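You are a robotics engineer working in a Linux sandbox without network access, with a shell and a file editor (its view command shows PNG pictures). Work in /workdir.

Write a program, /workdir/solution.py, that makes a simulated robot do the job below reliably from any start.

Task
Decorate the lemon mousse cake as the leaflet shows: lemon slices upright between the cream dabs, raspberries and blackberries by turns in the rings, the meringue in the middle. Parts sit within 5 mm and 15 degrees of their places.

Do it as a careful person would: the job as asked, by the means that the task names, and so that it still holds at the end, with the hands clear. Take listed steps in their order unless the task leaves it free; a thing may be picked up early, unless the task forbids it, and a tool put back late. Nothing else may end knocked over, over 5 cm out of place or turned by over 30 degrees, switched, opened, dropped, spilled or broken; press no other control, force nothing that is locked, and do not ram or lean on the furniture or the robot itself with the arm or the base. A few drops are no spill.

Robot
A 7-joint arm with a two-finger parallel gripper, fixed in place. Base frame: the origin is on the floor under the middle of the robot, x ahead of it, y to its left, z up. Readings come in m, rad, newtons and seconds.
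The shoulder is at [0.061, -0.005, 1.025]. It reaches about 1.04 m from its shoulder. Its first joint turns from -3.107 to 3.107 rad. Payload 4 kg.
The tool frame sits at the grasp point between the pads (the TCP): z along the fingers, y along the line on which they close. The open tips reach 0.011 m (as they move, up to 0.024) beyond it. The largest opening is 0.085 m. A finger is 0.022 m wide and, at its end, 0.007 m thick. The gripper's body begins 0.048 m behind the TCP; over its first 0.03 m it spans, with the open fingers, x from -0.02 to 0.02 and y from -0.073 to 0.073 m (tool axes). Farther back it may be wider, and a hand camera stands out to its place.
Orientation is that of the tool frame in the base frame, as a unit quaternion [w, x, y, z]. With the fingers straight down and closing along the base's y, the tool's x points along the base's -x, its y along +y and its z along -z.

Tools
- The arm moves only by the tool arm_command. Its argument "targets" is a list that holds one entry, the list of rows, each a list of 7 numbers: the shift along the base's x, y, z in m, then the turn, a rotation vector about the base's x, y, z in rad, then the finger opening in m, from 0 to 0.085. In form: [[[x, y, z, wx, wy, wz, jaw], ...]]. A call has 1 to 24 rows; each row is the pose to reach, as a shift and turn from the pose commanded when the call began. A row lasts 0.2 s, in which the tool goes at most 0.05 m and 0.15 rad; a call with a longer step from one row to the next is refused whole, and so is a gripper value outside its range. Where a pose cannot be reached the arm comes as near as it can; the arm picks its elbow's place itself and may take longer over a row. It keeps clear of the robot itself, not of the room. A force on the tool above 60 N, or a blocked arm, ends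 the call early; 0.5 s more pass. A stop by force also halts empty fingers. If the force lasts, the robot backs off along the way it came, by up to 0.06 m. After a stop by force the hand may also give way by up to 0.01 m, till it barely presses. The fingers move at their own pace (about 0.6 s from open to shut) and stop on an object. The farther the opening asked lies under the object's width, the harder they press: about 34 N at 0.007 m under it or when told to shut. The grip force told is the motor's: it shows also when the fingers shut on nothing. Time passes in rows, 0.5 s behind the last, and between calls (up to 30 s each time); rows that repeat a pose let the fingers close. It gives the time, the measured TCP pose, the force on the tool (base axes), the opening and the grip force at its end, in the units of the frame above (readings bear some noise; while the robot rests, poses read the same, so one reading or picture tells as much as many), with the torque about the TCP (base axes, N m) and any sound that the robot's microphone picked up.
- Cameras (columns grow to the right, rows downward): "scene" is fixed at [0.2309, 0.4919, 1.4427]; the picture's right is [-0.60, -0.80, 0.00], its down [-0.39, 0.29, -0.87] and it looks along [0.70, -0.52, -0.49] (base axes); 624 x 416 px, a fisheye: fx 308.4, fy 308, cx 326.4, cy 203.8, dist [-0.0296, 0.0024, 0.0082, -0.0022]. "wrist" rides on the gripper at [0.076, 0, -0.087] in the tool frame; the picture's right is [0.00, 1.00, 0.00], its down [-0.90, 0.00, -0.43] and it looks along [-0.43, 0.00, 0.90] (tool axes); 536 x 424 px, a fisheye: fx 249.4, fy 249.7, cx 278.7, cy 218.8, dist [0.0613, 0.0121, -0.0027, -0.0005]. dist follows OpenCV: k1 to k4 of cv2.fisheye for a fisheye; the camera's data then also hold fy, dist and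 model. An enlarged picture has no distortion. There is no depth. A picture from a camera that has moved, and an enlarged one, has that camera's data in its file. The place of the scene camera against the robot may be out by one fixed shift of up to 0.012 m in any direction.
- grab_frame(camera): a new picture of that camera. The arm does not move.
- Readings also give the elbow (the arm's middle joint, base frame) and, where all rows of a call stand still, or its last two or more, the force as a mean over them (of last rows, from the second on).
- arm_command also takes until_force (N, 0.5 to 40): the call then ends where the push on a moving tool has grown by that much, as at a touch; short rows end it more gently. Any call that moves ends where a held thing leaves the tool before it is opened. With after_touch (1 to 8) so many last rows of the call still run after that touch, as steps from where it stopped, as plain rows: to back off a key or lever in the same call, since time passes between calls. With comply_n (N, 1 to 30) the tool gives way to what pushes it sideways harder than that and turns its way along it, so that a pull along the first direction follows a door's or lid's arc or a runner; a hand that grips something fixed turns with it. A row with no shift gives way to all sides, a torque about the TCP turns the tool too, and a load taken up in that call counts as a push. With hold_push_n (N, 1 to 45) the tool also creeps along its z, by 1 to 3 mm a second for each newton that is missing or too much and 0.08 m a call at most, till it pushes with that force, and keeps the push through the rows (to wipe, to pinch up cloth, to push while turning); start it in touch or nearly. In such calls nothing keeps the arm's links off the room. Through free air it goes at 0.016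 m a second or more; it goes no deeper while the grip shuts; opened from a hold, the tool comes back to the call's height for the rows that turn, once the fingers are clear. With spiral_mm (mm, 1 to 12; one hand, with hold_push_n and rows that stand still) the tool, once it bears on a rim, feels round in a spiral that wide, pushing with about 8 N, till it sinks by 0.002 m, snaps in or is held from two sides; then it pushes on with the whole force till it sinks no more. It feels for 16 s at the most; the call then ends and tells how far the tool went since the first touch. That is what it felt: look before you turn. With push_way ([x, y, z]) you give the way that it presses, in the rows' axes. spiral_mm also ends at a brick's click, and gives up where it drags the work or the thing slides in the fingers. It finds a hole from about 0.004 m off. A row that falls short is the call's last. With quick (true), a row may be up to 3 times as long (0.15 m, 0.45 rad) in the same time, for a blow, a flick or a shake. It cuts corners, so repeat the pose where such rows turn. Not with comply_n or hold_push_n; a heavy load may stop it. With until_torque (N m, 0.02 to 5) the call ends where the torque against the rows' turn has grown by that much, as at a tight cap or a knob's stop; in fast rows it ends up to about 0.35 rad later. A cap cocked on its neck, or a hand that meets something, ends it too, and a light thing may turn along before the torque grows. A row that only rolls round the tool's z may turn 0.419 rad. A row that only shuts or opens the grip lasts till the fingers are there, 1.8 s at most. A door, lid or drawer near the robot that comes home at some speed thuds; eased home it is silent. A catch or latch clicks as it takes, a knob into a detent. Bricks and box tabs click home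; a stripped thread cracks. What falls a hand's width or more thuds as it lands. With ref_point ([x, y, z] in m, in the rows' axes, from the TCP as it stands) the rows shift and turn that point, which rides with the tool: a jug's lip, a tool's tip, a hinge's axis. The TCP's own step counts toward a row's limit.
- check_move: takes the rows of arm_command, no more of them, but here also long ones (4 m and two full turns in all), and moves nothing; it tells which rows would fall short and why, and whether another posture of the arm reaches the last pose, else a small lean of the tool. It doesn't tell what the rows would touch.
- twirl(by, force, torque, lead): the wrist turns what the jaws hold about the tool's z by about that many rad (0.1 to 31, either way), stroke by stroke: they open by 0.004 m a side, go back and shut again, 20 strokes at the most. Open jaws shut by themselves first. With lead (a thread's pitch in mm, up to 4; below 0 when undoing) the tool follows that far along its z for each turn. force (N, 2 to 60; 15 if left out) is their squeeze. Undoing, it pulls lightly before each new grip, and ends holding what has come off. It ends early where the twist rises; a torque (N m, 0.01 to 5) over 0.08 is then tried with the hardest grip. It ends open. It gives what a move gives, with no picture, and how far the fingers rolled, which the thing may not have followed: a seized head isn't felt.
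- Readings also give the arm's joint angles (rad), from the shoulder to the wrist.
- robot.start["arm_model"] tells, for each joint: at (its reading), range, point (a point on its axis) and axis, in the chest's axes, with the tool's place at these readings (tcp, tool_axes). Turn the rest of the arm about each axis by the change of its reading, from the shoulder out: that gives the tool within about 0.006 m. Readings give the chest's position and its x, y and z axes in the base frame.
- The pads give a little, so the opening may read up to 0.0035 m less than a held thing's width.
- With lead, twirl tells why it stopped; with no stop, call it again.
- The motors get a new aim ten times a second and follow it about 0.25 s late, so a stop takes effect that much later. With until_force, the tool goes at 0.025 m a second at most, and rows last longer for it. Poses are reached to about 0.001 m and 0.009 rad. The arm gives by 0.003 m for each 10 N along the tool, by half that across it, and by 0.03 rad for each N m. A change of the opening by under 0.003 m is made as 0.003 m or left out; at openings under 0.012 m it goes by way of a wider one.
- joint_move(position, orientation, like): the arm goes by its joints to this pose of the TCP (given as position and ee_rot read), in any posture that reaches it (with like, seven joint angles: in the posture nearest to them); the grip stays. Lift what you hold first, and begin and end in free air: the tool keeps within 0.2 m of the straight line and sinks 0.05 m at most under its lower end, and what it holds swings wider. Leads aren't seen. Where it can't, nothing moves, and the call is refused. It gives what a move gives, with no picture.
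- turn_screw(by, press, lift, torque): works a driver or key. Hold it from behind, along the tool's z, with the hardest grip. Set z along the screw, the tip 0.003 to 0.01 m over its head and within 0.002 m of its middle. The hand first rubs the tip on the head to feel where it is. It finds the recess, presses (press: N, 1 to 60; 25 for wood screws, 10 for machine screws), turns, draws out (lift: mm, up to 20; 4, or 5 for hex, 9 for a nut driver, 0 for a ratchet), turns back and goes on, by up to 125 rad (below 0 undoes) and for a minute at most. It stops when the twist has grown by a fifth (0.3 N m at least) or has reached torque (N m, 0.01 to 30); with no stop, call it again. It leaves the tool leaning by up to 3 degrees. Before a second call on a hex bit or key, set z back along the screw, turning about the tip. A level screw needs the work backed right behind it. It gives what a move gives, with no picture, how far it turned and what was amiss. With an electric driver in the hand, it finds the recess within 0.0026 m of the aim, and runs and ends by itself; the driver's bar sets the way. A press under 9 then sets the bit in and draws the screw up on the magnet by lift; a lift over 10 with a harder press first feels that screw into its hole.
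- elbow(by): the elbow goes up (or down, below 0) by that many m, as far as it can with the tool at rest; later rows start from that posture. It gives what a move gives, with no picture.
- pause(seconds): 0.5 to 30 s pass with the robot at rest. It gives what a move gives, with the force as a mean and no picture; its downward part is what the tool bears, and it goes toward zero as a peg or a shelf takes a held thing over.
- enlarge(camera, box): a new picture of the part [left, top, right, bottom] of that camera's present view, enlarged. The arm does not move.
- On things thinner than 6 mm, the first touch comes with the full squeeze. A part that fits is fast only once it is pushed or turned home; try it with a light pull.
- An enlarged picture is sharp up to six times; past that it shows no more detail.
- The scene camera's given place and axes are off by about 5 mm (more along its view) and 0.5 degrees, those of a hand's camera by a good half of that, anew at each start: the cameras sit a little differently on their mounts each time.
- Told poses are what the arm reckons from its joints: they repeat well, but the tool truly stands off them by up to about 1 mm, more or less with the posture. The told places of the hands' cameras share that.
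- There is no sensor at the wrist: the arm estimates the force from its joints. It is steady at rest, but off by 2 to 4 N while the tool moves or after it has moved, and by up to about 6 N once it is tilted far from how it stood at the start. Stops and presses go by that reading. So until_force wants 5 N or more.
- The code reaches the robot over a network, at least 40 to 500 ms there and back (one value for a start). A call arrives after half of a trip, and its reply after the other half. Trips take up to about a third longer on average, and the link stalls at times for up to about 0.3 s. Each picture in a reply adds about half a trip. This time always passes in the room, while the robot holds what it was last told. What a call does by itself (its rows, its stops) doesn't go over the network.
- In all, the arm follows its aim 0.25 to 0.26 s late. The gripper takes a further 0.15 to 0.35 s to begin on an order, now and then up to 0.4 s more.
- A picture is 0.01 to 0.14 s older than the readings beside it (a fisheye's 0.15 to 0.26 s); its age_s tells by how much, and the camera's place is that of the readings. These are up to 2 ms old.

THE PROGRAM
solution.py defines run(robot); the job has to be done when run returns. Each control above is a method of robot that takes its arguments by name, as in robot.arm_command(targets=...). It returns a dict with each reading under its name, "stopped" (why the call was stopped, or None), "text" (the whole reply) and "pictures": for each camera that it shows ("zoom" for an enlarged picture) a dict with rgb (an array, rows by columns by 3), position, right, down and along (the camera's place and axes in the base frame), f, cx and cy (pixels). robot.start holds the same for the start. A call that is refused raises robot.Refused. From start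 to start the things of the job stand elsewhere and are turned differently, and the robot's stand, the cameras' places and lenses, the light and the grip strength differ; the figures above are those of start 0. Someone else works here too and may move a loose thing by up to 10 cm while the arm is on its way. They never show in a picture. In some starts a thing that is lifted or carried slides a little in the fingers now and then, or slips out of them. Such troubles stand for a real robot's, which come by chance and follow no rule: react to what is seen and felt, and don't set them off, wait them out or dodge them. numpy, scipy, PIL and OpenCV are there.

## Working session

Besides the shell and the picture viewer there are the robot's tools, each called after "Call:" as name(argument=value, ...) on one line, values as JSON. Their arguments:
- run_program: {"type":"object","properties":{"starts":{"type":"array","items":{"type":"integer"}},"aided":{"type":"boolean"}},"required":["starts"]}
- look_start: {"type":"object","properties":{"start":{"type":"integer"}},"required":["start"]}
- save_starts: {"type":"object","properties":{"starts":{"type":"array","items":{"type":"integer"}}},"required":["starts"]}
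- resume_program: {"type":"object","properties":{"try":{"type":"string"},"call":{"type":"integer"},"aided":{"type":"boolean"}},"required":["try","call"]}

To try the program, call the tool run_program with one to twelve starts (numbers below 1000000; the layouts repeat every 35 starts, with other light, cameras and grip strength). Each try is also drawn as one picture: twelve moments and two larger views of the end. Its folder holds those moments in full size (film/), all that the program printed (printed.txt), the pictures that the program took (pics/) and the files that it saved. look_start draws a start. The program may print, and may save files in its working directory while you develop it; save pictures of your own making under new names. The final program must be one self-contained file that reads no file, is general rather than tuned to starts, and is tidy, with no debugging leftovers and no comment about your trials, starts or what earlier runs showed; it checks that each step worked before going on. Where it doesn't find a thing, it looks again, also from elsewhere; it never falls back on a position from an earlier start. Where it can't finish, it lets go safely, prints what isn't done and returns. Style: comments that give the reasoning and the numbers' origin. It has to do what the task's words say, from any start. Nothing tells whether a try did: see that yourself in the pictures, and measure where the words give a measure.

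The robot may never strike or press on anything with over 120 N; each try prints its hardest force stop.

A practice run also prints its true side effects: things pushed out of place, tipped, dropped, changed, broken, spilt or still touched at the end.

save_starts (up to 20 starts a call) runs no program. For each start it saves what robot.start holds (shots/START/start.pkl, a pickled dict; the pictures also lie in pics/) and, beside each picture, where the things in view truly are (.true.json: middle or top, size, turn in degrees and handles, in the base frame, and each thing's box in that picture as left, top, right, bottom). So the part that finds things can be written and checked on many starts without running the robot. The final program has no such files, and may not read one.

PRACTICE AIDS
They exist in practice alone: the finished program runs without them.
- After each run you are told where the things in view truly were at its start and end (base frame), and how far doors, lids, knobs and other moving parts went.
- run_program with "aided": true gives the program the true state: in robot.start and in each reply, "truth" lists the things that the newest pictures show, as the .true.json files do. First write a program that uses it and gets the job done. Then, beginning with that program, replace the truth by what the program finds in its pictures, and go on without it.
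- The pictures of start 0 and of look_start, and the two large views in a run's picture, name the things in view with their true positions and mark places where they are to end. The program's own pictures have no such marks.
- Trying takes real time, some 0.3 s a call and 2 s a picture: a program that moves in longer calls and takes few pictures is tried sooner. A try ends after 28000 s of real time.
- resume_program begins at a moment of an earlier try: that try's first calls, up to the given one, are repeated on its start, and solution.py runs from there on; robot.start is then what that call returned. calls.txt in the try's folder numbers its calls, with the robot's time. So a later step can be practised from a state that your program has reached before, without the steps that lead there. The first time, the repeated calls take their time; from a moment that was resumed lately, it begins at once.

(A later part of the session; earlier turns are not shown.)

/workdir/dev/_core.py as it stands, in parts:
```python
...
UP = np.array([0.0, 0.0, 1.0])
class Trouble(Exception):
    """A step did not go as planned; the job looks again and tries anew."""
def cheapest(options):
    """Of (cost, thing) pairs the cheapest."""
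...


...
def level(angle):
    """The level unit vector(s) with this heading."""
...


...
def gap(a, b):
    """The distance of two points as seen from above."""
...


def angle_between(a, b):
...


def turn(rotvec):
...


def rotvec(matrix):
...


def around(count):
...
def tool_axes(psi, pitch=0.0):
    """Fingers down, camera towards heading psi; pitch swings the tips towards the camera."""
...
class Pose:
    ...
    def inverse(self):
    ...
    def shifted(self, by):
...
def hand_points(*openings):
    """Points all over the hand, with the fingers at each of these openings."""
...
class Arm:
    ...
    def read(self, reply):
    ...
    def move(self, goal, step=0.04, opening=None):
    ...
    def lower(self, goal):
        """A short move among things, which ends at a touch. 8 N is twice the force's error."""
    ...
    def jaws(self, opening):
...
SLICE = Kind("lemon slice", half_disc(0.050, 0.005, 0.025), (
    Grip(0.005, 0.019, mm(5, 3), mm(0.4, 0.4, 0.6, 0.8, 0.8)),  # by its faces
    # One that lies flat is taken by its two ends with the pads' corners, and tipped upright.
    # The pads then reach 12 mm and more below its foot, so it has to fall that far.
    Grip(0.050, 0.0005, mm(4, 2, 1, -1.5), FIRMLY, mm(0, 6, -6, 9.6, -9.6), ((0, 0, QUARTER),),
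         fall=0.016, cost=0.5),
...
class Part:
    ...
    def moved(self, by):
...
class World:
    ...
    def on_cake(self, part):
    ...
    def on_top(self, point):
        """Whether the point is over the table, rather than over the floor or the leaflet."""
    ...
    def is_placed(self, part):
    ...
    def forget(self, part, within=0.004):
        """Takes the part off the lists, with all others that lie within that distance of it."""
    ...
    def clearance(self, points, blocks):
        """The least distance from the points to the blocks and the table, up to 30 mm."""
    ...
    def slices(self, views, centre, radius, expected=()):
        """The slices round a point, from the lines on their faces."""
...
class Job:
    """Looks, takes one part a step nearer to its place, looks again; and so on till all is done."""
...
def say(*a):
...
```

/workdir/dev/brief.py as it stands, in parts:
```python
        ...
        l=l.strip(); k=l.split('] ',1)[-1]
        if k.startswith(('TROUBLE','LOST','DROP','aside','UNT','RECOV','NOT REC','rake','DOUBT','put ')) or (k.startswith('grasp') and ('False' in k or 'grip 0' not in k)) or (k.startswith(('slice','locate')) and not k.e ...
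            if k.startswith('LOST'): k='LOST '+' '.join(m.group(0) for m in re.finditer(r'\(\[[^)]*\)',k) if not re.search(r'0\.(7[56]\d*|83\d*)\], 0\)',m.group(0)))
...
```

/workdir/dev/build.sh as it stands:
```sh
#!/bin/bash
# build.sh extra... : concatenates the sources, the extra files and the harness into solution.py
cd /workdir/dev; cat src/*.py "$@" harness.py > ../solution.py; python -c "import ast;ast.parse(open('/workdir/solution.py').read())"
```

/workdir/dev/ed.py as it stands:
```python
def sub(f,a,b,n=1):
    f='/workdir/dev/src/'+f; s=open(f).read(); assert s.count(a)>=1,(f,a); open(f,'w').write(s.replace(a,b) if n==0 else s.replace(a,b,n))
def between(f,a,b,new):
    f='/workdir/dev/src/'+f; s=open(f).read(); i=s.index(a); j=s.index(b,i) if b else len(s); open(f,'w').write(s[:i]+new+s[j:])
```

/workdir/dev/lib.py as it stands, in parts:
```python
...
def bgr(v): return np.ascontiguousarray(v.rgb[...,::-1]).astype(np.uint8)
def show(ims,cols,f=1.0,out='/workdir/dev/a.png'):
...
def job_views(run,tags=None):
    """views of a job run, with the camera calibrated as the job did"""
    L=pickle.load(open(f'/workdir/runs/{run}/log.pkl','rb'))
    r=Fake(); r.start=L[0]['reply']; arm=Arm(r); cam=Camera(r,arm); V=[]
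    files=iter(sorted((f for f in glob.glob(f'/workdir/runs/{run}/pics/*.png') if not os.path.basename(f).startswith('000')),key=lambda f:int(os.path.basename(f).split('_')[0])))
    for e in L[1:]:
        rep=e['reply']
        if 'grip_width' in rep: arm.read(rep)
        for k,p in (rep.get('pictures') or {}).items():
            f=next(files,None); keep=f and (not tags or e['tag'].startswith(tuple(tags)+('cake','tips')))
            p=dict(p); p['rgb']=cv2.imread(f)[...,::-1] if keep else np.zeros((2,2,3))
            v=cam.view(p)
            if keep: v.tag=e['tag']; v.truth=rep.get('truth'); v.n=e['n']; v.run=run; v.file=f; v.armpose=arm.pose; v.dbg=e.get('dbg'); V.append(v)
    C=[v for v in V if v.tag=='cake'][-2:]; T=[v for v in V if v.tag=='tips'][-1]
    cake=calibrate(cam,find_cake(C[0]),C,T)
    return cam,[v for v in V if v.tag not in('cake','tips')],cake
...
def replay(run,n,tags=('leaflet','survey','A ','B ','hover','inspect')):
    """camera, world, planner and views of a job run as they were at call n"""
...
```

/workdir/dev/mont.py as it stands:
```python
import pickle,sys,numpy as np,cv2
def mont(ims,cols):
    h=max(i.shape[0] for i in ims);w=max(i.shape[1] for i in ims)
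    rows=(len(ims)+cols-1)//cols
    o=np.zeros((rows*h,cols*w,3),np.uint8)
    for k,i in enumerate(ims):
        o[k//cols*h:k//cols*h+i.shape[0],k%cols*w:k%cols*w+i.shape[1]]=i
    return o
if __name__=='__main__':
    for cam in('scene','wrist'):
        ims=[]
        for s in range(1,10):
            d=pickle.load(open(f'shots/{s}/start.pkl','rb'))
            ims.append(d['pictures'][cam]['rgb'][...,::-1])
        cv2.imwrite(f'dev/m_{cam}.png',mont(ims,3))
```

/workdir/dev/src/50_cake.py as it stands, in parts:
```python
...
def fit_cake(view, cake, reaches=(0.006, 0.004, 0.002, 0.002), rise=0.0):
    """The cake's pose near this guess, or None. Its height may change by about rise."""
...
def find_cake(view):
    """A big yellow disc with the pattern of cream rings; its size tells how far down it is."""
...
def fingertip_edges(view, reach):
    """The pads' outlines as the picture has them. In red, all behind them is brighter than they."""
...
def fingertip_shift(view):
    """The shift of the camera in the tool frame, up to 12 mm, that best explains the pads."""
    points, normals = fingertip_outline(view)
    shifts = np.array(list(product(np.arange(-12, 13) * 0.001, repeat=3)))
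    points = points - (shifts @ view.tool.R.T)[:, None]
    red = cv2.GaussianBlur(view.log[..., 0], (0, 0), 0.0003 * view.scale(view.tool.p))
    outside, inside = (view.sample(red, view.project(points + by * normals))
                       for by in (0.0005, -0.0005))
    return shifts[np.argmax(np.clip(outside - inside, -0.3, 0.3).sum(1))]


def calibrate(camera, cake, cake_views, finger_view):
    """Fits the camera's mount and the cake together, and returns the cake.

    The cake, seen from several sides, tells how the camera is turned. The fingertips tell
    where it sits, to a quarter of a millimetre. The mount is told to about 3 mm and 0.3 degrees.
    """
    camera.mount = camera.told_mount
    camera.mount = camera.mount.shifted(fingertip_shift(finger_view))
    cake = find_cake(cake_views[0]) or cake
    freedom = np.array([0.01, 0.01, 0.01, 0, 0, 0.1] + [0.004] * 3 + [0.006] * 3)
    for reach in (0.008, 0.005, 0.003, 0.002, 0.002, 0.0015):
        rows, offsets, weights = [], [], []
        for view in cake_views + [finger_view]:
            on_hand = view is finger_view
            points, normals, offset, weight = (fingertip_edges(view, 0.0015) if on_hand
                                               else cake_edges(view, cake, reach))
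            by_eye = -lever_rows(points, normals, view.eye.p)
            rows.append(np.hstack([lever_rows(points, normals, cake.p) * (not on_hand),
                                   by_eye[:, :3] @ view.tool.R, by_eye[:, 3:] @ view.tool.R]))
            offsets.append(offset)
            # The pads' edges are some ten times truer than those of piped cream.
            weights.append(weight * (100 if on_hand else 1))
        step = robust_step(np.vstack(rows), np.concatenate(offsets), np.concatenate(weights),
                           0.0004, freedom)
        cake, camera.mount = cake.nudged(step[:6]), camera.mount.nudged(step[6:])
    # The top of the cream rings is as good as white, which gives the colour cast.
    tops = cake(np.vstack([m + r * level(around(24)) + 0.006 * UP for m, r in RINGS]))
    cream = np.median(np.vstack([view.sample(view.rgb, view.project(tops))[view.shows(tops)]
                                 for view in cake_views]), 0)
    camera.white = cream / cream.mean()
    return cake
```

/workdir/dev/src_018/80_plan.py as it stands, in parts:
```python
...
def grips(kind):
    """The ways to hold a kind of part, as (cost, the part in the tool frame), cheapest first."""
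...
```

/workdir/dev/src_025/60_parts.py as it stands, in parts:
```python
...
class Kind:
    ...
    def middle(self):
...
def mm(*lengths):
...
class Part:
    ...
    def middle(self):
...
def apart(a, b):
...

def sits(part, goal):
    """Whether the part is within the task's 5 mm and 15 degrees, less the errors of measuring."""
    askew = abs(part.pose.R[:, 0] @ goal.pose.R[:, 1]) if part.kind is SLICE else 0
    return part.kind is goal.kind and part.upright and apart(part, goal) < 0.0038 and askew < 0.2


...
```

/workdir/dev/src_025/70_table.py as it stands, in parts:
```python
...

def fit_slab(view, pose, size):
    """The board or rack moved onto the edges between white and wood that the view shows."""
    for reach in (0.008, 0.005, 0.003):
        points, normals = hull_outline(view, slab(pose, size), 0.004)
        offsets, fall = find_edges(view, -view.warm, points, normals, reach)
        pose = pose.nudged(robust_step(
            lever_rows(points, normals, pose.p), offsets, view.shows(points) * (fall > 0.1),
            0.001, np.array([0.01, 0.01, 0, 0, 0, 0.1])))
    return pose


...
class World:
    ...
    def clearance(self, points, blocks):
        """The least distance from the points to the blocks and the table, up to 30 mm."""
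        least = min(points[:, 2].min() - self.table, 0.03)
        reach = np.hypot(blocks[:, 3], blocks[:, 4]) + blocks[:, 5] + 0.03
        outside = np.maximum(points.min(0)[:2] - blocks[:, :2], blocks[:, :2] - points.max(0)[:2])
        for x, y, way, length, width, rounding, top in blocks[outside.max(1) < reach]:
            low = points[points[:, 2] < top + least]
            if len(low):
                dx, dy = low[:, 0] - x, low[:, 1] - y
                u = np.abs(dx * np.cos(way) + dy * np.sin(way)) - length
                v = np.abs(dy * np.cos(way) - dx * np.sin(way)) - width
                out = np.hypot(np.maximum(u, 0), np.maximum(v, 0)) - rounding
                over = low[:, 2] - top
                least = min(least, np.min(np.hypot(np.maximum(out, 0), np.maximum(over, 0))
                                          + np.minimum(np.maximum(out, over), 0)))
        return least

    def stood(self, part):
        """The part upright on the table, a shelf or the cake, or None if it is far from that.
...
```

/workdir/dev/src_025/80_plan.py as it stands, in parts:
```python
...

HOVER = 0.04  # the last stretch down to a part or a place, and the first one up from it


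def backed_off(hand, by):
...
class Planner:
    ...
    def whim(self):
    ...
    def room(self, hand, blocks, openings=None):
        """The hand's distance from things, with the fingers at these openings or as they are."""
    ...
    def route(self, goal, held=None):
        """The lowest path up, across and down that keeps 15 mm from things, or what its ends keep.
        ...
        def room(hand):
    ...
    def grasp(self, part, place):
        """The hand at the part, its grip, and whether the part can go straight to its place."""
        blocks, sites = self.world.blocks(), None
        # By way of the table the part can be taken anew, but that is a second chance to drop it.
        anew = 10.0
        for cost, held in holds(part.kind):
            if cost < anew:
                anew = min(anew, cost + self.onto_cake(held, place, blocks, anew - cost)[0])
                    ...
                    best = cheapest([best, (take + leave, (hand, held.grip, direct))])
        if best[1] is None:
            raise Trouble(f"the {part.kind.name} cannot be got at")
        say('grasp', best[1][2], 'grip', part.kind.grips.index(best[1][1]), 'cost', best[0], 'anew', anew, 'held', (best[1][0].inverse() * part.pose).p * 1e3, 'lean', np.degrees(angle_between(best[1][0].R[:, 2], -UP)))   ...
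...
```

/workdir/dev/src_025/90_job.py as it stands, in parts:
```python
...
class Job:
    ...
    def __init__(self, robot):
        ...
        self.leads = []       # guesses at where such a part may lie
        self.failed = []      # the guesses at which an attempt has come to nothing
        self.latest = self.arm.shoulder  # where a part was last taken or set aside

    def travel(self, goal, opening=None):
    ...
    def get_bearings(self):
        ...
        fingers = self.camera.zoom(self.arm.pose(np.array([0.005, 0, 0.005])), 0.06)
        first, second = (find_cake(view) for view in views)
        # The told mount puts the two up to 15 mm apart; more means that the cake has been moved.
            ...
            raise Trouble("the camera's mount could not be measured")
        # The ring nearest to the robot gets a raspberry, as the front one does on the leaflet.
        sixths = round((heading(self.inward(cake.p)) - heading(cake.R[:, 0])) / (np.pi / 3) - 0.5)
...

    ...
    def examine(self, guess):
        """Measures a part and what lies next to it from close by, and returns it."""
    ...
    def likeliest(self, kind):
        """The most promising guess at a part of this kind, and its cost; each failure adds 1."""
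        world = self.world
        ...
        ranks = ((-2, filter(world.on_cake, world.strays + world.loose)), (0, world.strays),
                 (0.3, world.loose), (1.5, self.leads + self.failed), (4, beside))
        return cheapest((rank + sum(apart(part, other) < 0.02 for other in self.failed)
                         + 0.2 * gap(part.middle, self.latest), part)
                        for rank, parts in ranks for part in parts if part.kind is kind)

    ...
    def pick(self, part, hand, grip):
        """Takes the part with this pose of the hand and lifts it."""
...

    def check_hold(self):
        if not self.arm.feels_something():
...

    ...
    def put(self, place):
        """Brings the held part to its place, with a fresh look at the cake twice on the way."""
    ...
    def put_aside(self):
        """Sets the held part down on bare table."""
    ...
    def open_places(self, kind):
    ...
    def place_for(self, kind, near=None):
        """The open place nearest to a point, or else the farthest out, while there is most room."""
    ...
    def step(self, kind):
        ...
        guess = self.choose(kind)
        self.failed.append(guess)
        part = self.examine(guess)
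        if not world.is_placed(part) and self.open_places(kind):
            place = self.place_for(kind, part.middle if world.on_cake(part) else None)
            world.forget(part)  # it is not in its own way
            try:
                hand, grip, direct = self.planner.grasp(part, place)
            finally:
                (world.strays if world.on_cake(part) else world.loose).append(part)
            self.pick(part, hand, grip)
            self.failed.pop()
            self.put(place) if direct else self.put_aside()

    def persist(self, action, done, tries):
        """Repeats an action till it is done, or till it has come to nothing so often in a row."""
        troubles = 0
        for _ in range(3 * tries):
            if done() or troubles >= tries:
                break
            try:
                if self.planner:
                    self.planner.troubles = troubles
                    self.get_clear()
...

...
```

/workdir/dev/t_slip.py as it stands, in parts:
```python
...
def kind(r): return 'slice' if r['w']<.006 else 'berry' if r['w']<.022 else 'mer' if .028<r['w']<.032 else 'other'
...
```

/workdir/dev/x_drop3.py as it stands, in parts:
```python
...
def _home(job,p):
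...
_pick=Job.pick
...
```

```bash
cd /workdir/dev && cat > /tmp/e.py <<'E'
from ed import *
sub('50_cake.py','up to 12 mm, that','up to 15 mm, that')
sub('50_cake.py','np.arange(-12, 13)','np.arange(-15, 16)')
sub('50_cake.py','def calibrate(camera, cake, cake_views, finger_view):','def calibrate(camera, cake_views, finger_view):')
sub('50_cake.py','''    cake = find_cake(cake_views[0]) or cake
''','''    cake, again = map(find_cake, cake_views)
    # The camera's turn puts the two up to 8 mm apart; more means that the cake has been moved.
    if cake is None or again is None or gap(cake.p, again.p) > 0.015:
        raise Trouble("the cake is not where it was")
''')
sub('50_cake.py','''    # The top of the cream rings''','''    checks = [fit_cake(view, cake) for view in cake_views]
    _, _, offset, weight = fingertip_edges(finger_view, 0.0015)
    if (any(check is None or gap(check.p, cake.p) > 0.001 for check in checks)
            or np.mean(weight * (np.abs(offset) < 0.0003)) < 0.6):  # a true fit meets 0.9
        raise Trouble("the camera's mount could not be measured")
    # The top of the cream rings''')
between('90_job.py','        first, second = (find_cake','        # The ring nearest','''        cake = calibrate(self.camera, views, fingers)
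''')
E
./py /tmp/e.py; sed -i 's/calibrate(cam,find_cake(C\[0\]),C,T)/calibrate(cam,C,T)/' lib.py t_cal.py; ./py t_cal.py 025; python brief.py 025_start21 025_start22 | head -70
```

```text
025_start27 0.8s [0.4 0.6 0.9] [ 2. -2. -1.] [ 1.5 -1.3 -0. ] [ 0.14 -0.03  0.34] met 0.94
025_start26 0.6s [-0.3  0.1  0.4] [ 1. -2.  6.] [ 0.3 -2.1  7.2] [-0.18 -0.04 -0.04] met 0.93
025_start24 0.6s [ 0.6 -0.4  0.1] [-1. -4.  2.] [-1.8 -3.9  1.8] [-0.01  0.22  0.15] met 0.94
025_start22 0.7s [ 0.  -1.4  0.7] [ 4. -1.  1.] [ 3.8 -0.7  1.1] [ 0.02  0.12 -0.02] met 0.92
025_start21 0.6s [1.1 0.1 0.5] [1. 0. 4.] [-0.  -0.3  4.5] [-0.07  0.28 -0.13] met 0.93
025_start20 0.6s [-0.1 -0.7  0.2] [-5. -1.  8.] [-5.6 -1.6  8.4] [-0.08  0.14 -0.04] met 0.98
== 025_start21
[25 49] put 0 heading 2.6208
[59 111] put 4 heading -10.869
[93 171] put 5 heading 43.6771
[127 230] put 3 heading -66.7563
[161 292] put 6 heading -77.9256
[162 294] TROUBLE a move ended early: stopped in row 6: the held thing left the tool; the commanded pose is now the measured one
[171 305] LOST ([0.34, 0.457, 0.756], 60)
[182 330] slice [0.3323 0.4646 0.7496] tilt 60 False err [ 0.4 0.4 -0.2] t60
[182 330] TROUBLE the lemon slice cannot be got at
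[188 346] slice [0.3323 0.4645 0.7496] tilt 60 False err [ 0.4 0.4 -0.2] t60
[196 361] put 6 heading -77.9404
[230 424] put 2 heading 52.3543
[256 472] slice [0.3322 0.4646 0.75 ] tilt 60 False err [0.4 0.4 0.2] t61
[256 472] grasp True grip 1 cost 3.0494 anew 0.0153 held [-9.496 -0. 23.1533] lean 48.3856
[299 542] TROUBLE the lemon slice is no longer in the fingers
[308 553] LOST ([0.338, 0.458, 0.755], 63)
[323 586] slice [0.3306 0.4656 0.7496] tilt 63 False err [0.9 0.2 0.4] t63
[323 586] TROUBLE the lemon slice cannot be got at
[333 608] slice [0.3307 0.4657 0.7498] tilt 63 False err [1. 0.3 0.6] t63
[333 608] TROUBLE the lemon slice cannot be got at
[343 630] TROUBLE the lemon slice is not where it seemed
[418 784] put 8 heading 52.0957
[459 850] put 9 heading -18.669
[499 915] put 7 heading -9.9359
[534 973] put 11 heading -74.0333
[569 1032] put 10 heading -20.8137
[605 1090] put 12 heading 42.9445
[645 1157] TROUBLE the lemon slice is not where it seemed
== 025_start22
[26 50] put 0 heading 6.4791
[30 56] TROUBLE the cake has been moved
[33 61] put 0 heading -2.8397
[67 119] put 4 heading -2.5971
[101 174] put 5 heading 52.4272
[135 232] put 3 heading -57.8271
[169 290] put 6 heading -68.605
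[203 347] TROUBLE a move ended early: stopped in row 4: the held thing left the tool; the commanded pose is now the measured one
[212 357] LOST 
[219 371] DOUBT meringue 0 err [ 0.3 -0.2 0.8] t0
[231 394] put 2 heading 62.1384
[265 455] put 1 heading -3.0874
[266 458] TROUBLE a move ended early: stopped in row 9: the held thing left the tool; the commanded pose is now the measured one
[275 468] LOST ([0.319, 0.432, 0.756], 58)
[286 489] slice [0.3271 0.4243 0.7491] tilt 58 False err [ 0.6 -0.2 -0.3] t58
[286 489] TROUBLE the lemon slice cannot be got at
[292 504] slice [0.3271 0.424 0.749 ] tilt 58 False err [ 0.6 -0.5 -0.4] t58
[292 504] TROUBLE the lemon slice cannot be got at
[298 522] TROUBLE the lemon slice is not where it seemed
[350 626] put 8 heading 60.2752
[392 688] put 9 heading -9.3868
[418 725] locate raspberry [0.8006 0.067 0.7563] tilt 120 misfit 0.2093 64 err [-0.6 -1. 2. ] t122
[418 725] grasp False grip 0 cost 5.1751 anew 0.2088 held [-6.9282 0. 17.3536] lean 12.9996
[432 749] aside [ 0.7396 -0.0488 0.7521] tilt 90.0
[453 786] locate raspberry [ 0.7381 -0.0498 0.7517] tilt 95 misfit 0.1742 64 err [-1. -1.3 0.8] t90
[453 786] grasp False grip 0 cost 2.4966 anew 0.2088 held [ 6.4721 0. 26.0559] lean 40.7339
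[462 805] aside [ 0.6557 -0.0487 0.7437] tilt 11.4592
[493 864] put 7 heading 0.4989
[529 917] put 11 heading -5.7246
[564 969] put 10 heading 3.8971
[599 1021] put 12 heading 53.3883
[642 1094] slice [0.3271 0.4243 0.7495] tilt 58 False err [ 0.6 -0.1 0.1] t58
[642 1094] TROUBLE the lemon slice cannot be got at
[652 1115] TROUBLE the lemon slice is not where it seemed
[733 1269] slice [0.3269 0.4243 0.749 ] tilt 58 False err [ 0.4 -0.2 -0.3] t58
[733 1269] grasp True grip 1 cost 5.871 anew 0.1773 held [-9.6 0. 23.1642] lean 57.808
[768 1326] put 1 heading -92.3503
```

```bash
cd /workdir/dev && cat > /tmp/t.py <<'E'
from lib import *
ims=[]
for run,ns in(('025_start21',(178,182,318,323)),('025_start22',(282,286))):
    cam,V,cake=job_views(run,['side'])
    for v in V:
        if any(abs(v.n-n)<=2 for n in ns): print(run,v.n); ims.append(cv2.resize(bgr(v),(400,400)))
show(ims[:8],4)
E
./py /tmp/t.py; sed -n '/^\[25[0-9] /,/^\[299 /p' ../runs/025_start21/out.txt | cut -c1-170 | head -30
```

```text
025_start21 176
025_start21 178
025_start21 180
025_start21 182
025_start21 321
025_start21 323
025_start22 280
025_start22 282
025_start22 284
025_start22 286
[250 458]    face [0.5423 0.2689 0.818 ] 0 [0.9511 0.9094] err [ 0.2 -0.1  0.5] t0
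[250 458] slice [0.5423 0.269  0.8185] tilt 0 True err [ 0.3 -0.   1. ] t0
[250 458] --- 0
[252 463] survey [0.5562 0.3355 0.8185] [0, 1, 3, 3] strays 0 placed 6 board True rack True leaflet True
[252 463] choose 1.3164 [0.341  0.4576 0.7558]
[256 472]    face [0.3322 0.4646 0.75  ] 60 [0.9938 0.9835] err [0.4 0.4 0.2] t61
[256 472] slice [0.3322 0.4646 0.75  ] tilt 60 False err [0.4 0.4 0.2] t61
[256 472] grasp True grip 1 cost 3.0494 anew 0.0153 held [-9.496  -0.     23.1533] lean 48.3856
[259 483] hover 32 0.4197 err [0.4 0.4 0.2] t61
[259 483] refit err [0.4 0.4 0.2] t61
[265 494] close 0.0496 0.0501 [0.8, 0.6, 0.2, 0.0]
[270 501] close 0.0494 0.0501 [0.1, 0.1, 0.1, 0.1]
[275 508] close 0.0492 0.0493 [0.1, 0.0, 0.1, 0.2]
[280 515] close 0.0489 0.0493 [0.1, 0.1, 0.0, 0.0]
[285 522] close 0.0485 0.0493 [0.1, 0.0, 0.0, 0.1]
[290 529] close 0.048 0.0484 [1.0, 1.0, 1.1, 0.9]
[290 529] closed err [ 1.9 -0.8  1.1] t63
[299 542] TROUBLE the lemon slice is no longer in the fingers at [0.3399 0.457  0.8121] hover lemon slice
```

View /workdir/dev/a.png

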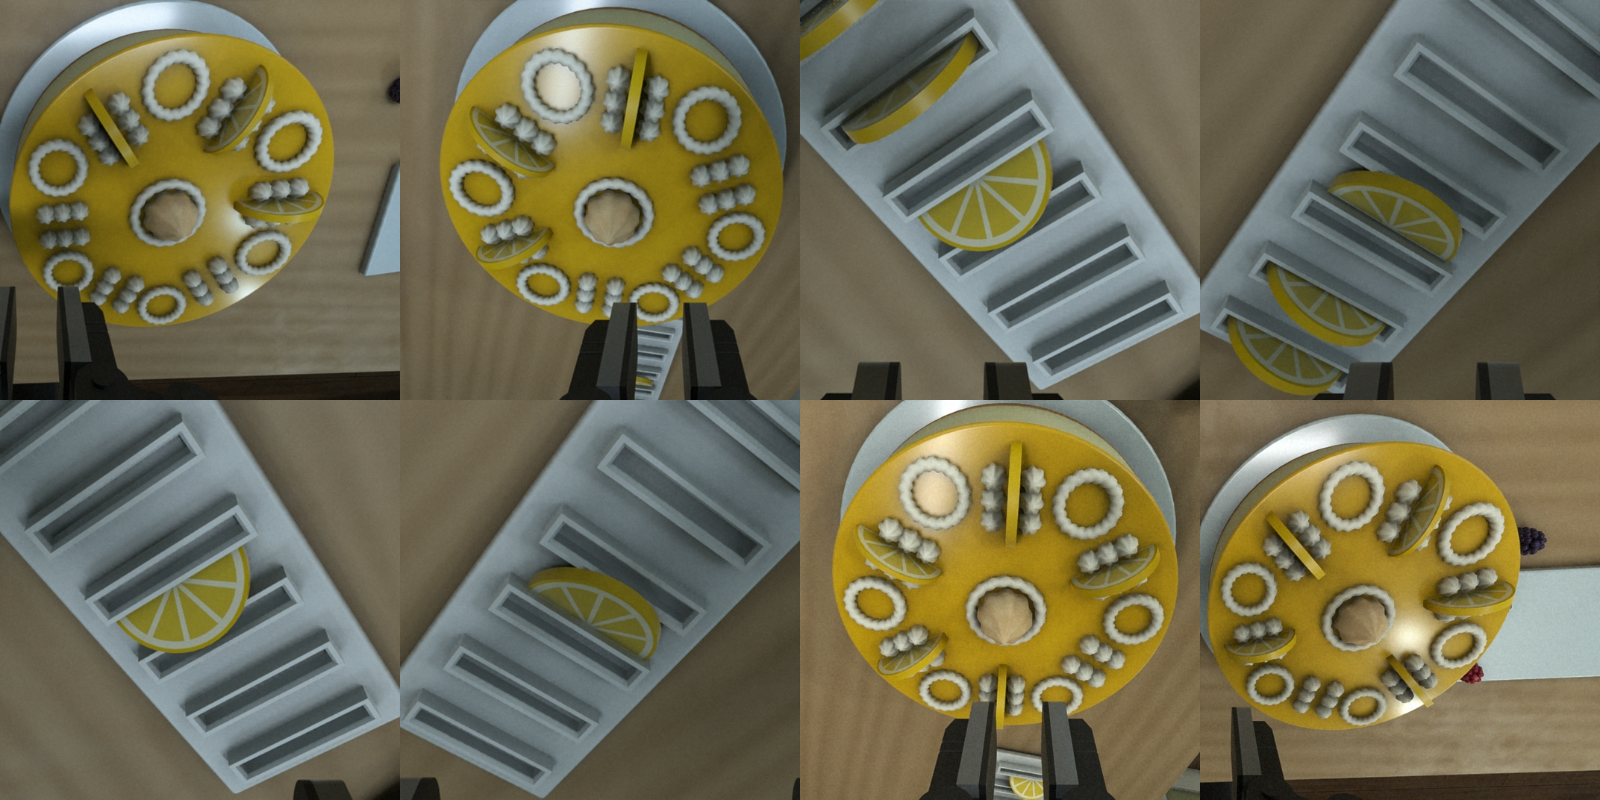

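```bash
cd /workdir/dev && cat x_drop3.py; cat t_chain.py | head -40
```

```text
# test of the recovery: the fingers open for a moment on the way, so that the part falls
_KINDS=(SLICE,); _DROPS=5; _ZONE=(0.10,0.16)
_rng=None; _left=[_DROPS]; _astray=[False]
_travel=Job.travel
def travel(self,goal,opening=None):
    global _rng
    arm=self.arm; w=self.world
    if _rng is None: _rng=np.random.default_rng(int(self.camera.lens.rgb.sum())%100000)
    if self.held and _left[0] and getattr(self,'_fresh',False):
        self._fresh=False; _left[0]-=1
        path=self.planner.route(goal,self.held); r=_rng.uniform(*_ZONE)
        fine=arm.path(goal,max(q.p[2] for q in path),step=0.004); k=next((i for i,q in enumerate(fine) if gap(q.p,w.cake.p)<r),len(fine)//2)
        arm.follow(arm.path(fine[k],fine[k].p[2],step=.03)); o=arm.opening
        arm.jaws(o+0.012); arm.jaws(o); _astray[0]=True; self._n=len(w.placed)
        say('DROP',round(r,3))
    _travel(self,goal,opening)
Job.travel=travel
def _home(job,p):
    if p.kind is SLICE: return any(gap(p.middle,q)<.018 for q in job._first)
    return any(gap(p.middle,q)<.015 for q in job._first)
_lik=Job.likeliest
def likeliest(self,kind):
    if not _astray[0]: return _lik(self,kind)
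    w=self.world; keep=w.loose; w.loose=[p for p in keep if not _home(self,p)]
    self.leads=[p for p in self.leads if kind is not SLICE or not any(gap(p.middle,q)<.025 for q in self._all)]
    self.failed=[p for p in self.failed if kind is not SLICE or not any(gap(p.middle,q)<.025 for q in self._all)]
    try: return _lik(self,kind)
    finally: w.loose=keep
Job.likeliest=likeliest
_pick=Job.pick
def pick(self,part,hand,grip):
    _pick(self,part,hand,grip); self._fresh=not _astray[0]
    self._first=[q for q in self._first if gap(q,part.middle)>.015]
Job.pick=pick
def run(robot):
    job=Job(robot); job.attempt(job.get_bearings,3); job.attempt(job.survey,2); job._first=[p.middle for p in job.world.loose]; job._all=job._first[:]
    for kind in _KINDS:
        _left[0]=_DROPS if kind is SLICE else min(_DROPS,len(job.open_places(kind)))
        def done():
            if _astray[0] and len(job.world.placed)>job._n: _astray[0]=False; say('RECOVERED')
            return not _left[0] and not _astray[0]
        for _ in range(3):
            job.persist(lambda: job.step(kind),done,8)
            if job.planner.troubles>=7: break
        if _astray[0]: say('NOT RECOVERED'); break
    job.attempt(job.survey,2)
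from lib import *
import _core,sys,time,collections
from multiprocessing import Pool
KIND={'s':SLICE,'r':RASPBERRY,'b':BLACKBERRY,'m':MERINGUE}[sys.argv[1]]; N=int(sys.argv[2])
def one(run):
    cam,w,P,V=replay(run,26,('leaflet','survey')); rng=np.random.default_rng(1); out=[]; base=w.loose[:]
    for k in range(N):
        w.loose=[p for p in base if p.kind is not KIND or KIND is SLICE]; w.strays=[]
        home=w.rack.p if KIND is SLICE else w.board.p
        for _ in range(200):
            c=w.cake.p+rng.uniform(.118,.2)*level(heading(home-w.cake.p)+rng.uniform(-.9,.9)); c[2]=w.table
            R=tilted({SLICE:QUARTER,MERINGUE:2.0}.get(KIND,1.4) if rng.random()<.8 else 0,rng.uniform(0,7))
            p=Part(KIND,Pose(c-R@KIND.middle,R)); p=Part(KIND,p.pose.shifted((w.table-p.points[:,2].min())*UP))
            if w.clearance(p.points+.001*UP,w.blocks())>0.0005: break
        place=[q for q in PLACES if q.kind is KIND]; place=place[rng.integers(len(place))]
        seq=''; P.detours=0; P.troubles=0; t0=time.time(); r0=gap(p.middle,w.cake.p); u=p.upright
        for _ in range(6):
            try: hand,grip,direct=P.grasp(p,place)
            except Trouble: seq+='X'; break
            seq+=str(KIND.grips.index(grip))
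            if direct: seq+='!'; break
            held=Part(KIND,hand.inverse()*p.pose,grip); b=w.blocks()
            _,h=P.onto_table(held,P.sites(hand.p,b),b); P.detours+=1
            if h is None: seq+='?'; break
            p=held.moved(h); p=Part(KIND,p.pose.shifted((w.table-p.points[:,2].min())*UP))
            p=w.stood(p) or p
        out.append((('U' if u else 'F')+seq,round(float(r0),3),round(time.time()-t0,1),run,len(w.spots)))
    return out
runs=[os.path.basename(r) for a in sys.argv[3:] for r in sorted(glob.glob('/workdir/runs/%s*'%a))]
with Pool(2) as p: R=sum(p.map(one,runs,1),[])
print(collections.Counter(r[0] for r in R).most_common()); print('time',np.percentile([r[2] for r in R],[50,90,100]),'spots',sorted({r[4] for r in R}))
print([r[:4] for r in R if not r[0].endswith('!')][:25])
```

```bash
cd /workdir/dev && cat > /tmp/e.py <<'E'
from ed import *
sub('80_plan.py','''HOVER = 0.04  # the last stretch down to a part or a place, and the first one up from it
''','''HOVER = 0.04   # the last stretch down to a part or a place, and the first one up from it
STROKE = 0.07  # a push that takes a slice from the middle of the rack to beyond its side
''')
between('80_plan.py','''        if best[1] is None:
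            raise Trouble(f"the {part.kind.name} cannot''',None,'''        if best[1]: say('grasp', best[1][2], 'grip', part.kind.grips.index(best[1][1]), 'cost', best[0], 'anew', anew, 'held', (best[1][0].inverse() * part.pose).p * 1e3, 'lean', np.degrees(angle_between(best[1][0].R[:, 2], -UP)))  #DBG
        return best[1]

    def push(self, part):
        """The two ends of a level stroke with which shut fingers push the part into the open."""
        world, blocks, options = self.world, self.world.blocks(), []
        for way in around(72):
            end = part.middle + STROKE * level(way)
            track = np.vstack(np.linspace(part.points, part.points + end - part.middle, 12))
            # The part may graze what it leans on, and it is measured to 2 mm.
            if world.clearance(track, blocks) > -0.0025 and world.on_top(2 * end - part.middle):
                cost = 20 * gap(world.spots, end).min(initial=0.2) + self.whim()
                options += [(cost + 0.5 * abs(pitch) + 50 * abs(aside), way, yaw, pitch, aside)
                            for yaw, pitch, aside in product(around(4), (0, 0.35, -0.35, 0.7, -0.7),
                                                             mm(0, 3, -3, 6, -6))]
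        best = np.inf, None
        for cost, way, yaw, pitch, aside in sorted(options)[:1500]:
            if cost >= best[0]:
                break
            # In this frame the stroke goes along x, and the fingertips begin 4 mm behind the part.
            frame = Pose(np.r_[part.middle[:2], world.table], turn(way * UP))
            body, R = frame.inverse()(part.points), tool_axes(yaw, pitch)
            fingers = hand_points(0.0) @ R.T
            lowest = fingers[:, 2].min()
            tips = fingers[fingers[:, 2] < lowest + 0.02]
            hand = Pose(np.array([body[:, 0].min() - tips[:, 0].max() - 0.004,
                                  aside - fingers[fingers[:, 2] < lowest + 0.001, 1].mean(), -lowest]), R)
            for height in np.arange(0.0015, body[:, 2].max(), 0.0015):
                stroke = [frame * hand.shifted([x, 0, height]) for x in np.linspace(0, STROKE, 8)]
                strain = self.arm.strain(stroke[0]) + self.arm.strain(stroke[-1])
                # How much of the part, in square mm as seen along the stroke, the fingertips meet.
                met = cv2.intersectConvexConvex(*(cv2.convexHull(np.float32(points[:, 1:] * 1000))
                                                  for points in (body, tips + hand.p + height * UP)))[0]
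                total = cost + strain + 100 * height + max(0, 2 - met / 40)
                if met < 8 or total >= best[0]:
                    break
                if all(self.room(pose, blocks, (0.0,)) > 0.001 for pose in stroke):
                    best = total, (stroke[0], stroke[-1])
                    info = np.degrees([way, yaw, pitch]), aside, height, met  #DBG
        if best[1]: say('push', best[0], *info)  #DBG
        return best[1]

''')
between('90_job.py','''        self.failed.append(guess)
        part = self.examine(guess)''','    def persist','''        self.failed.append(guess)
        part = self.examine(guess)
        if world.is_placed(part) or not self.open_places(kind):
            return
        self.failed.pop()
        place = self.place_for(kind, part.middle if world.on_cake(part) else None)
        world.forget(part)  # it is not in its own way
        grasp, stroke = self.planner.grasp(part, place), None
        if not world.on_cake(part) and (not grasp or times(part, self.balked) > 1):
            stroke = self.planner.push(part)
        (world.strays if world.on_cake(part) else world.loose).append(part)
        self.balked.append(part)
        if stroke:
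            return self.push(part, *stroke)
        if not grasp:
            raise Trouble(f"the {kind.name} cannot be got at")
        hand, grip, direct = grasp
        self.pick(part, hand, grip)
        self.balked.pop()
        self.put(place) if direct else self.put_aside()

''')
sub('90_job.py','''    def check_hold(self):''','''    def push(self, part, start, end):
        """Pushes a part out of a nook where the fingers cannot get round it."""
        self.travel(start.shifted(HOVER * UP), 0.0)
        self.arm.lower(start)
        self.world.forget(part)
        self.latest = end.p
        self.arm.lower(end)
        self.arm.move(end.shifted(HOVER * UP), step=0.015)

    def check_hold(self):''')
sub('90_job.py','''        self.failed = []      # the guesses at which an attempt has come to nothing
''','''        self.failed = []      # the guesses at which nothing was found
        self.balked = []      # the parts that were found but not picked up, once for each attempt
''')
sub('90_job.py','''"""The most promising guess at a part of this kind, and its cost; each failure adds 1."""''','''"""The most promising guess at a part of this kind, and its cost, which failures raise."""''')
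sub('90_job.py','''(1.5, self.leads + self.failed), (4, beside))
        return cheapest((rank + sum(apart(part, other) < 0.02 for other in self.failed)
''','''(1.5, self.leads + self.failed + self.balked), (4, beside))
        return cheapest((rank + times(part, self.failed) + 0.3 * times(part, self.balked)
''')
sub('60_parts.py','''def sits(part, goal):''','''def times(part, parts):
    """How many of the parts lie at about the same place as this one."""
    return sum(apart(part, other) < 0.02 for other in parts)


def sits(part, goal):''')
E
./py /tmp/e.py; cat > /tmp/t.py <<'E'
from lib import *
import time
for run,n in(('025_start21',323),('025_start22',286),('025_start21',182)):
    cam,w,P,V=replay(run,n,('leaflet','survey','side'))
    S=[v for v in V if v.tag.startswith('side') and v.n<=n][-2:]
    t=[t for t in S[-1].truth if t['name']=='lemon slice' and t['tilt']>20][0]
    part=[p for p in w.slices(S,np.array(t['centre']),.045) if p.tilt>.3][0]
    w.forget(part,.018); t0=time.time(); s=P.push(part); print(time.time()-t0,_core._OUT[-1] if 0 else '',s and s[0].p,s and s[1].p)
    import _core; print(_core._OUT[-1])
E
./py /tmp/t.py
```

```text
4.4770567417144775  [0.2606 0.3249 0.7677] [0.2956 0.3855 0.7677]
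[0 0] push 1.4767 [ 60.      0.    -40.107] 0.0 0.0015 217.2686
7.340107679367065  [0.2008 0.3308 0.7677] [0.2544 0.3758 0.7677]
[0 0] push 1.2332 [ 40.      0.    -40.107] 0.0 0.0015 154.0742
8.887227058410645  [0.4883 0.4712 0.7677] [0.4185 0.4651 0.7677]
[0 0] push 1.607 [185.      0.    -40.107] 0.0 0.0015 445.8257
```

```bash
cd /workdir/dev && cat > /tmp/e.py <<'E'
from ed import *
between('80_plan.py','''    def push(self, part):''',None,'''    def push(self, part):
        """The two ends of a level stroke with which shut fingers push the part into the open."""
        world, blocks, options = self.world, self.world.blocks(), []
        for way in around(72):
            end = part.middle + STROKE * level(way)
            track = np.vstack(np.linspace(part.points, part.points + end - part.middle, 12))
            # The part may graze what it leans on, and it is measured to 2 mm.
            if world.clearance(track, blocks) > -0.0025 and world.on_top(2 * end - part.middle):
                cost = 20 * gap(world.spots, end).min(initial=0.2) + self.whim()
                options += [(cost + 0.5 * pitch + 50 * abs(aside), way, yaw, pitch, aside)
                            for yaw, pitch, aside in product(around(4), (0, 0.35, 0.7),
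                                                             mm(0, 3, -3, 6, -6))]
        fingertips = hand_points(0.0)[hand_points(0.0)[:, 2] > 0]
        best = np.inf, None
        for cost, way, yaw, pitch, aside in sorted(options)[:1000]:
            # In this frame the stroke goes along x, and the fingertips begin 4 mm behind the part.
            frame = Pose(np.r_[part.middle[:2], world.table], turn(way * UP))
            body, R = frame.inverse()(part.points), tool_axes(yaw, pitch)
            tips = fingertips @ R.T
            x, y, z = tips.T
            start = [body[:, 0].min() - x.max() - 0.004, aside - y[z < z.min() + 0.001].mean(), -z.min()]
            for height in np.arange(0.0015, body[:, 2].max(), 0.0015):
                hand = Pose(start + height * UP, R)
                stroke = [frame * hand.shifted([by, 0, 0]) for by in np.linspace(0, STROKE, 8)]
                # How much of the part, in square mm as seen along the stroke, the fingertips meet.
                met = cv2.intersectConvexConvex(*(cv2.convexHull(np.float32(points[:, 1:] * 1000))
                                                  for points in (body, hand(fingertips))))[0]
                total = cost + 100 * height + max(0, 2 - met / 40) + sum(map(self.arm.strain, stroke[::7]))
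                if met < 8 or total >= best[0]:
                    break
                if all(self.room(pose, blocks, (0.0,)) > 0.001 for pose in stroke):
                    best = total, stroke[::7]
                    info = np.degrees([way, yaw, pitch]), aside, height, met  #DBG
        if best[1]: say('push', best[0], *info)  #DBG
        return best[1]

''')
E
./py /tmp/e.py; ./py /tmp/t.py
cat > x_drop4.py <<'E'
# test of the recovery: the fingers open for a moment early on the way, so that the part falls
_KINDS=(SLICE,); _DROPS=8; _ROWS=(3,11)
_rng=None; _left=[_DROPS]; _astray=[False]
_travel=Job.travel
def travel(self,goal,opening=None):
    global _rng
    arm=self.arm; w=self.world
    if _rng is None: _rng=np.random.default_rng(int(self.camera.lens.rgb.sum())%100000)
    if self.held and _left[0] and getattr(self,'_fresh',False):
        self._fresh=False; _left[0]-=1
        path=self.planner.route(goal,self.held)[:22]; k=min(_rng.integers(*_ROWS),len(path)-3); o=arm.opening
        rows=[[*(q.p-arm.aim.p),*rotvec(q.R@arm.aim.R.T),o+0.012*(i>=k-1)] for i,q in enumerate(path[:k+3])]
        arm.read(arm.robot.arm_command(targets=[np.array(rows).tolist()])); arm.aim=arm.pose
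        arm.jaws(o); _astray[0]=True; self._n=len(w.placed)
        say('DROP',k); raise Trouble('dropped')
    _travel(self,goal,opening)
Job.travel=travel
E
sed -n '/^def _home/,$p' x_drop3.py >> x_drop4.py
python - <<'E'
s=open('/workdir/dev/x_drop4.py').read()
s=s.replace("    self._first=[q for q in self._first if gap(q,part.middle)>.015]","    self._first=[q for q in self._first if gap(q,part.middle)>.015]")
s=s.replace("def _home(job,p):\n    if p.kind is SLICE: return any(gap(p.middle,q)<.018 for q in job._first)","def _home(job,p):\n    if p.kind is SLICE: return any(gap(p.middle,q)<.012 for q in job._first)")
s=s.replace("    self.leads=[p","    if 0: self.leads=[p").replace("    self.failed=[p","    if 0: self.failed=[p")
s=s.replace("_pick(self,part,hand,grip); self._fresh=not _astray[0]","""_pick(self,part,hand,grip)
    if _astray[0] and part.upright and any(gap(part.middle,q)<.01 for q in self._all): _astray[0]=False; say('RECOVERED in rack')
    self._fresh=not _astray[0]""")
open('/workdir/dev/x_drop4.py','w').write(s)
E
sed -i "s/'DOUBT','put '/'DOUBT','put ','push '/" brief.py; ./build.sh x_drop4.py
```

```text
4.7039549350738525  [0.3343 0.5022 0.7828] [0.3404 0.4325 0.7828]
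[0 0] push 2.9627 [275.  90.   0.] 0.0 0.018 77.4523
4.964740753173828  [0.2947 0.4489 0.7828] [0.352  0.4088 0.7828]
[0 0] push 2.4491 [325.  90.   0.] 0.0 0.018 136.5353
5.65944242477417  [0.3727 0.467  0.7828] [0.3051 0.4489 0.7828]
[0 0] push 2.6942 [195. 180.   0.] 0.0 0.018 80.3513
```

```bash
cd /workdir/dev && cat > /tmp/e.py <<'E'
from ed import *
between('70_table.py','''                out = np.hypot(np.maximum(u, 0)''','''        return least

    def stood''','''                least = min(least, corner_distance(corner_distance(u, v) - rounding,
                                                   low[:, 2] - top).min())
''')
sub('70_table.py','''def fit_slab(''','''def corner_distance(u, v):
    """The distance from the quarter plane where u and v are below 0; within it, it is negative."""
    return np.hypot(np.maximum(u, 0), np.maximum(v, 0)) + np.minimum(np.maximum(u, v), 0)


def fit_slab(''')
E
./py /tmp/e.py; ./py /tmp/t.py
```

```text
1.1645171642303467  [0.3114 0.4281 0.7828] [0.3609 0.4776 0.7828]
[0 0] push 4.1921 [45.  0.  0.] -0.003 0.018 31.8666
1.57582426071167  [0.3535 0.4586 0.7806] [0.304  0.4091 0.7806]
[0 0] push 3.3009 [225.     270.      20.0535] 0.006 0.0135 60.5381
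1.104111909866333  [0.3677 0.487  0.7828] [0.3227 0.4334 0.7828]
[0 0] push 3.613 [230. 180.   0.] 0.003 0.018 34.5128
```

```bash
cd /workdir/dev && ./build.sh x_drop4.py
```

```text
(no output)
```

Call:
run_program(starts=[28,29,30,31], aided=true)

```text
start 28: the program ran to its end; ended at 1566 s after 976 calls; force stops 0; side effects: none; picture: runs/026_start28/film.png
truly, at the start (base frame, m): lemon mousse cake middle [0.496, 0.383, 0.784], turned -105.0 degrees; lemon slice middle [0.357, 0.517, 0.76], turned -135.0 degrees; lemon slice middle [0.336, 0.538, 0.76], turned -135.0 degrees; lemon slice middle [0.314, 0.56, 0.76], turned -135.0 degrees; lemon slice middle [0.292, 0.582, 0.76], turned -135.0 degrees; lemon slice middle [0.27, 0.604, 0.76], turned -135.0 degrees; lemon slice middle [0.248, 0.626, 0.76], turned -135.0 degrees; raspberry middle [0.687, 0.247, 0.759], turned 50.0 degrees; blackberry middle [0.689, 0.305, 0.75], turned 137.0 degrees; raspberry middle [0.787, 0.13, 0.75], turned 50.0 degrees; blackberry middle [0.657, 0.172, 0.761], turned 142.0 degrees; blackberry middle [0.765, 0.221, 0.753], turned 91.0 degrees; toasted meringue middle [0.733, 0.175, 0.764], turned 135.0 degrees; fruit slice rack middle [0.303, 0.571, 0.748], turned -45.0 degrees
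truly, at the end (base frame, m): lemon mousse cake middle [0.496, 0.383, 0.784], turned -105.0 degrees; lemon slice middle [0.561, 0.401, 0.83], turned 15.0 degrees; lemon slice middle [0.423, 0.494, 0.742], turned -124.0 degrees; lemon slice middle [0.513, 0.448, 0.83], turned -105.0 degrees; lemon slice middle [0.479, 0.319, 0.83], turned 75.0 degrees; lemon slice middle [0.544, 0.336, 0.83], turned 135.0 degrees; lemon slice middle [0.449, 0.431, 0.83], turned -44.0 degrees; raspberry middle [0.687, 0.247, 0.759], turned 50.0 degrees; blackberry middle [0.689, 0.305, 0.75], turned 137.0 degrees; raspberry middle [0.787, 0.13, 0.75], turned 50.0 degrees; blackberry middle [0.657, 0.172, 0.761], turned 142.0 degrees; raspberry middle [0.656, 0.108, 0.751], turned -168.0 degrees; blackberry middle [0.765, 0.221, 0.753], turned 91.0 degrees; toasted meringue middle [0.733, 0.175, 0.764], turned 135.0 degrees

start 29: the program ran to its end; ended at 1940 s after 1206 calls; force stops 0; side effects: none; picture: runs/026_start29/film.png
truly, at the start (base frame, m): lemon mousse cake middle [0.5, 0.313, 0.784], turned -49.0 degrees; lemon slice middle [0.353, 0.443, 0.76], turned -122.0 degrees; lemon slice middle [0.327, 0.46, 0.76], turned -122.0 degrees; lemon slice middle [0.301, 0.476, 0.76], turned -122.0 degrees; lemon slice middle [0.274, 0.493, 0.76], turned -122.0 degrees; lemon slice middle [0.248, 0.51, 0.76], turned -122.0 degrees; lemon slice middle [0.222, 0.526, 0.76], turned -122.0 degrees; raspberry middle [0.707, 0.201, 0.751], turned 57.0 degrees; blackberry middle [0.803, 0.1, 0.753], turned -20.0 degrees; raspberry middle [0.597, 0.183, 0.75], turned -132.0 degrees; blackberry middle [0.67, 0.126, 0.761], turned 33.0 degrees; raspberry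 middle [0.763, 0.146, 0.751], turned -130.0 degrees; blackberry middle [0.692, 0.157, 0.761], turned 170.0 degrees; toasted meringue middle [0.724, 0.089, 0.764], turned 136.0 degrees; china berry board middle [0.675, 0.103, 0.744], turned -44.0 degrees
truly, at the end (base frame, m): lemon mousse cake middle [0.5, 0.313, 0.784], turned -49.0 degrees; lemon slice middle [0.456, 0.363, 0.83], turned -49.0 degrees; lemon slice middle [0.566, 0.325, 0.83], turned -169.0 degrees; lemon slice middle [0.522, 0.376, 0.83], turned -109.0 degrees; lemon slice middle [0.478, 0.249, 0.83], turned -109.0 degrees; lemon slice middle [0.543, 0.262, 0.83], turned -49.0 degrees; lemon slice middle [0.434, 0.301, 0.83], turned 11.0 degrees; raspberry middle [0.707, 0.201, 0.751], turned 57.0 degrees; blackberry middle [0.803, 0.1, 0.753], turned -20.0 degrees; raspberry middle [0.597, 0.183, 0.75], turned -132.0 degrees; blackberry middle [0.67, 0.126, 0.761], turned 33.0 degrees; raspberry middle [0.763, 0.146, 0.751], turned -130.0 degrees; blackberry middle [0.692, 0.157, 0.761], turned 170.0 degrees; toasted meringue middle [0.724, 0.089, 0.764], turned 136.0 degrees

start 30: the program ran to its end; ended at 737 s after 410 calls; force stops 0; side effects: none; picture: runs/026_start30/film.png
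truly, at the start (base frame, m): lemon mousse cake middle [0.563, 0.328, 0.784], turned -51.0 degrees; lemon slice middle [0.435, 0.45, 0.76], turned -140.0 degrees; lemon slice middle [0.415, 0.473, 0.76], turned -140.0 degrees; lemon slice middle [0.395, 0.497, 0.76], turned -140.0 degrees; lemon slice middle [0.376, 0.521, 0.76], turned -140.0 degrees; lemon slice middle [0.356, 0.545, 0.76], turned -140.0 degrees; lemon slice middle [0.336, 0.569, 0.76], turned -140.0 degrees; raspberry middle [0.784, 0.196, 0.75], turned 131.0 degrees; blackberry middle [0.741, 0.246, 0.753], turned 150.0 degrees; raspberry middle [0.626, 0.144, 0.751], turned -133.0 degrees; blackberry middle [0.857, 0.124, 0.753], turned 20.0 degrees; raspberry middle [0.764, 0.003, 0.75], turned 139.0 degrees; blackberry middle [0.681, 0.085, 0.753], turned 94.0 degrees; toasted meringue middle [0.804, 0.104, 0.764], turned 135.0 degrees; fruit slice rack middle [0.385, 0.509, 0.748], turned -50.0 degrees
truly, at the end (base frame, m): lemon mousse cake middle [0.563, 0.328, 0.784], turned -51.0 degrees; lemon slice middle [0.493, 0.43, 0.75], turned -137.0 degrees; lemon slice middle [0.63, 0.338, 0.83], turned 9.0 degrees; lemon slice middle [0.606, 0.275, 0.83], turned 129.0 degrees; lemon slice middle [0.375, 0.463, 0.755], turned -140.0 degrees; lemon slice middle [0.356, 0.544, 0.76], turned -140.0 degrees; lemon slice middle [0.588, 0.39, 0.83], turned -111.0 degrees; raspberry middle [0.784, 0.196, 0.75], turned 131.0 degrees; blackberry middle [0.741, 0.246, 0.753], turned 150.0 degrees; raspberry middle [0.626, 0.144, 0.751], turned -133.0 degrees; blackberry middle [0.857, 0.124, 0.753], turned 20.0 degrees; raspberry middle [0.764, 0.003, 0.75], turned 139.0 degrees; blackberry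 middle [0.681, 0.085, 0.753], turned 94.0 degrees; toasted meringue middle [0.804, 0.104, 0.764], turned 135.0 degrees

start 31: the program ran to its end; ended at 1407 s after 856 calls; force stops 0; side effects: none; picture: runs/026_start31/film.png
truly, at the start (base frame, m): lemon mousse cake middle [0.597, 0.358, 0.784], turned -46.0 degrees; lemon slice middle [0.408, 0.419, 0.76], turned -129.0 degrees; lemon slice middle [0.384, 0.438, 0.76], turned -129.0 degrees; lemon slice middle [0.36, 0.458, 0.76], turned -129.0 degrees; lemon slice middle [0.336, 0.478, 0.76], turned -129.0 degrees; lemon slice middle [0.312, 0.497, 0.76], turned -129.0 degrees; lemon slice middle [0.288, 0.517, 0.76], turned -129.0 degrees; raspberry middle [0.623, 0.139, 0.751], turned -50.0 degrees; blackberry middle [0.733, 0.031, 0.753], turned 118.0 degrees; raspberry middle [0.751, 0.193, 0.759], turned -139.0 degrees; blackberry middle [0.872, 0.049, 0.75], turned 57.0 degrees; raspberry middle [0.669, 0.092, 0.751], turned 161.0 degrees; blackberry middle [0.668, 0.191, 0.753], turned 108.0 degrees; toasted meringue middle [0.825, 0.118, 0.764], turned 145.0 degrees; fruit slice rack middle [0.348, 0.468, 0.748], turned -39.0 degrees
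truly, at the end (base frame, m): lemon mousse cake middle [0.597, 0.358, 0.784], turned -46.0 degrees; lemon slice middle [0.662, 0.374, 0.83], turned -167.0 degrees; lemon slice middle [0.519, 0.43, 0.768], turned -128.0 degrees; lemon slice middle [0.616, 0.422, 0.83], turned -106.0 degrees; lemon slice middle [0.506, 0.436, 0.752], turned -127.0 degrees; lemon slice middle [0.551, 0.407, 0.83], turned -46.0 degrees; lemon slice middle [0.644, 0.31, 0.83], turned 134.0 degrees; raspberry middle [0.623, 0.139, 0.751], turned -50.0 degrees; blackberry middle [0.733, 0.031, 0.753], turned 118.0 degrees; raspberry middle [0.751, 0.193, 0.759], turned -139.0 degrees; blackberry middle [0.872, 0.049, 0.75], turned 57.0 degrees; raspberry middle [0.669, 0.092, 0.751], turned 161.0 degrees; blackberry middle [0.668, 0.191, 0.753], turned 108.0 degrees; toasted meringue middle [0.825, 0.118, 0.764], turned 145.0 degrees; fruit slice rack middle [0.348, 0.468, 0.748], turned -39.0 degrees
```

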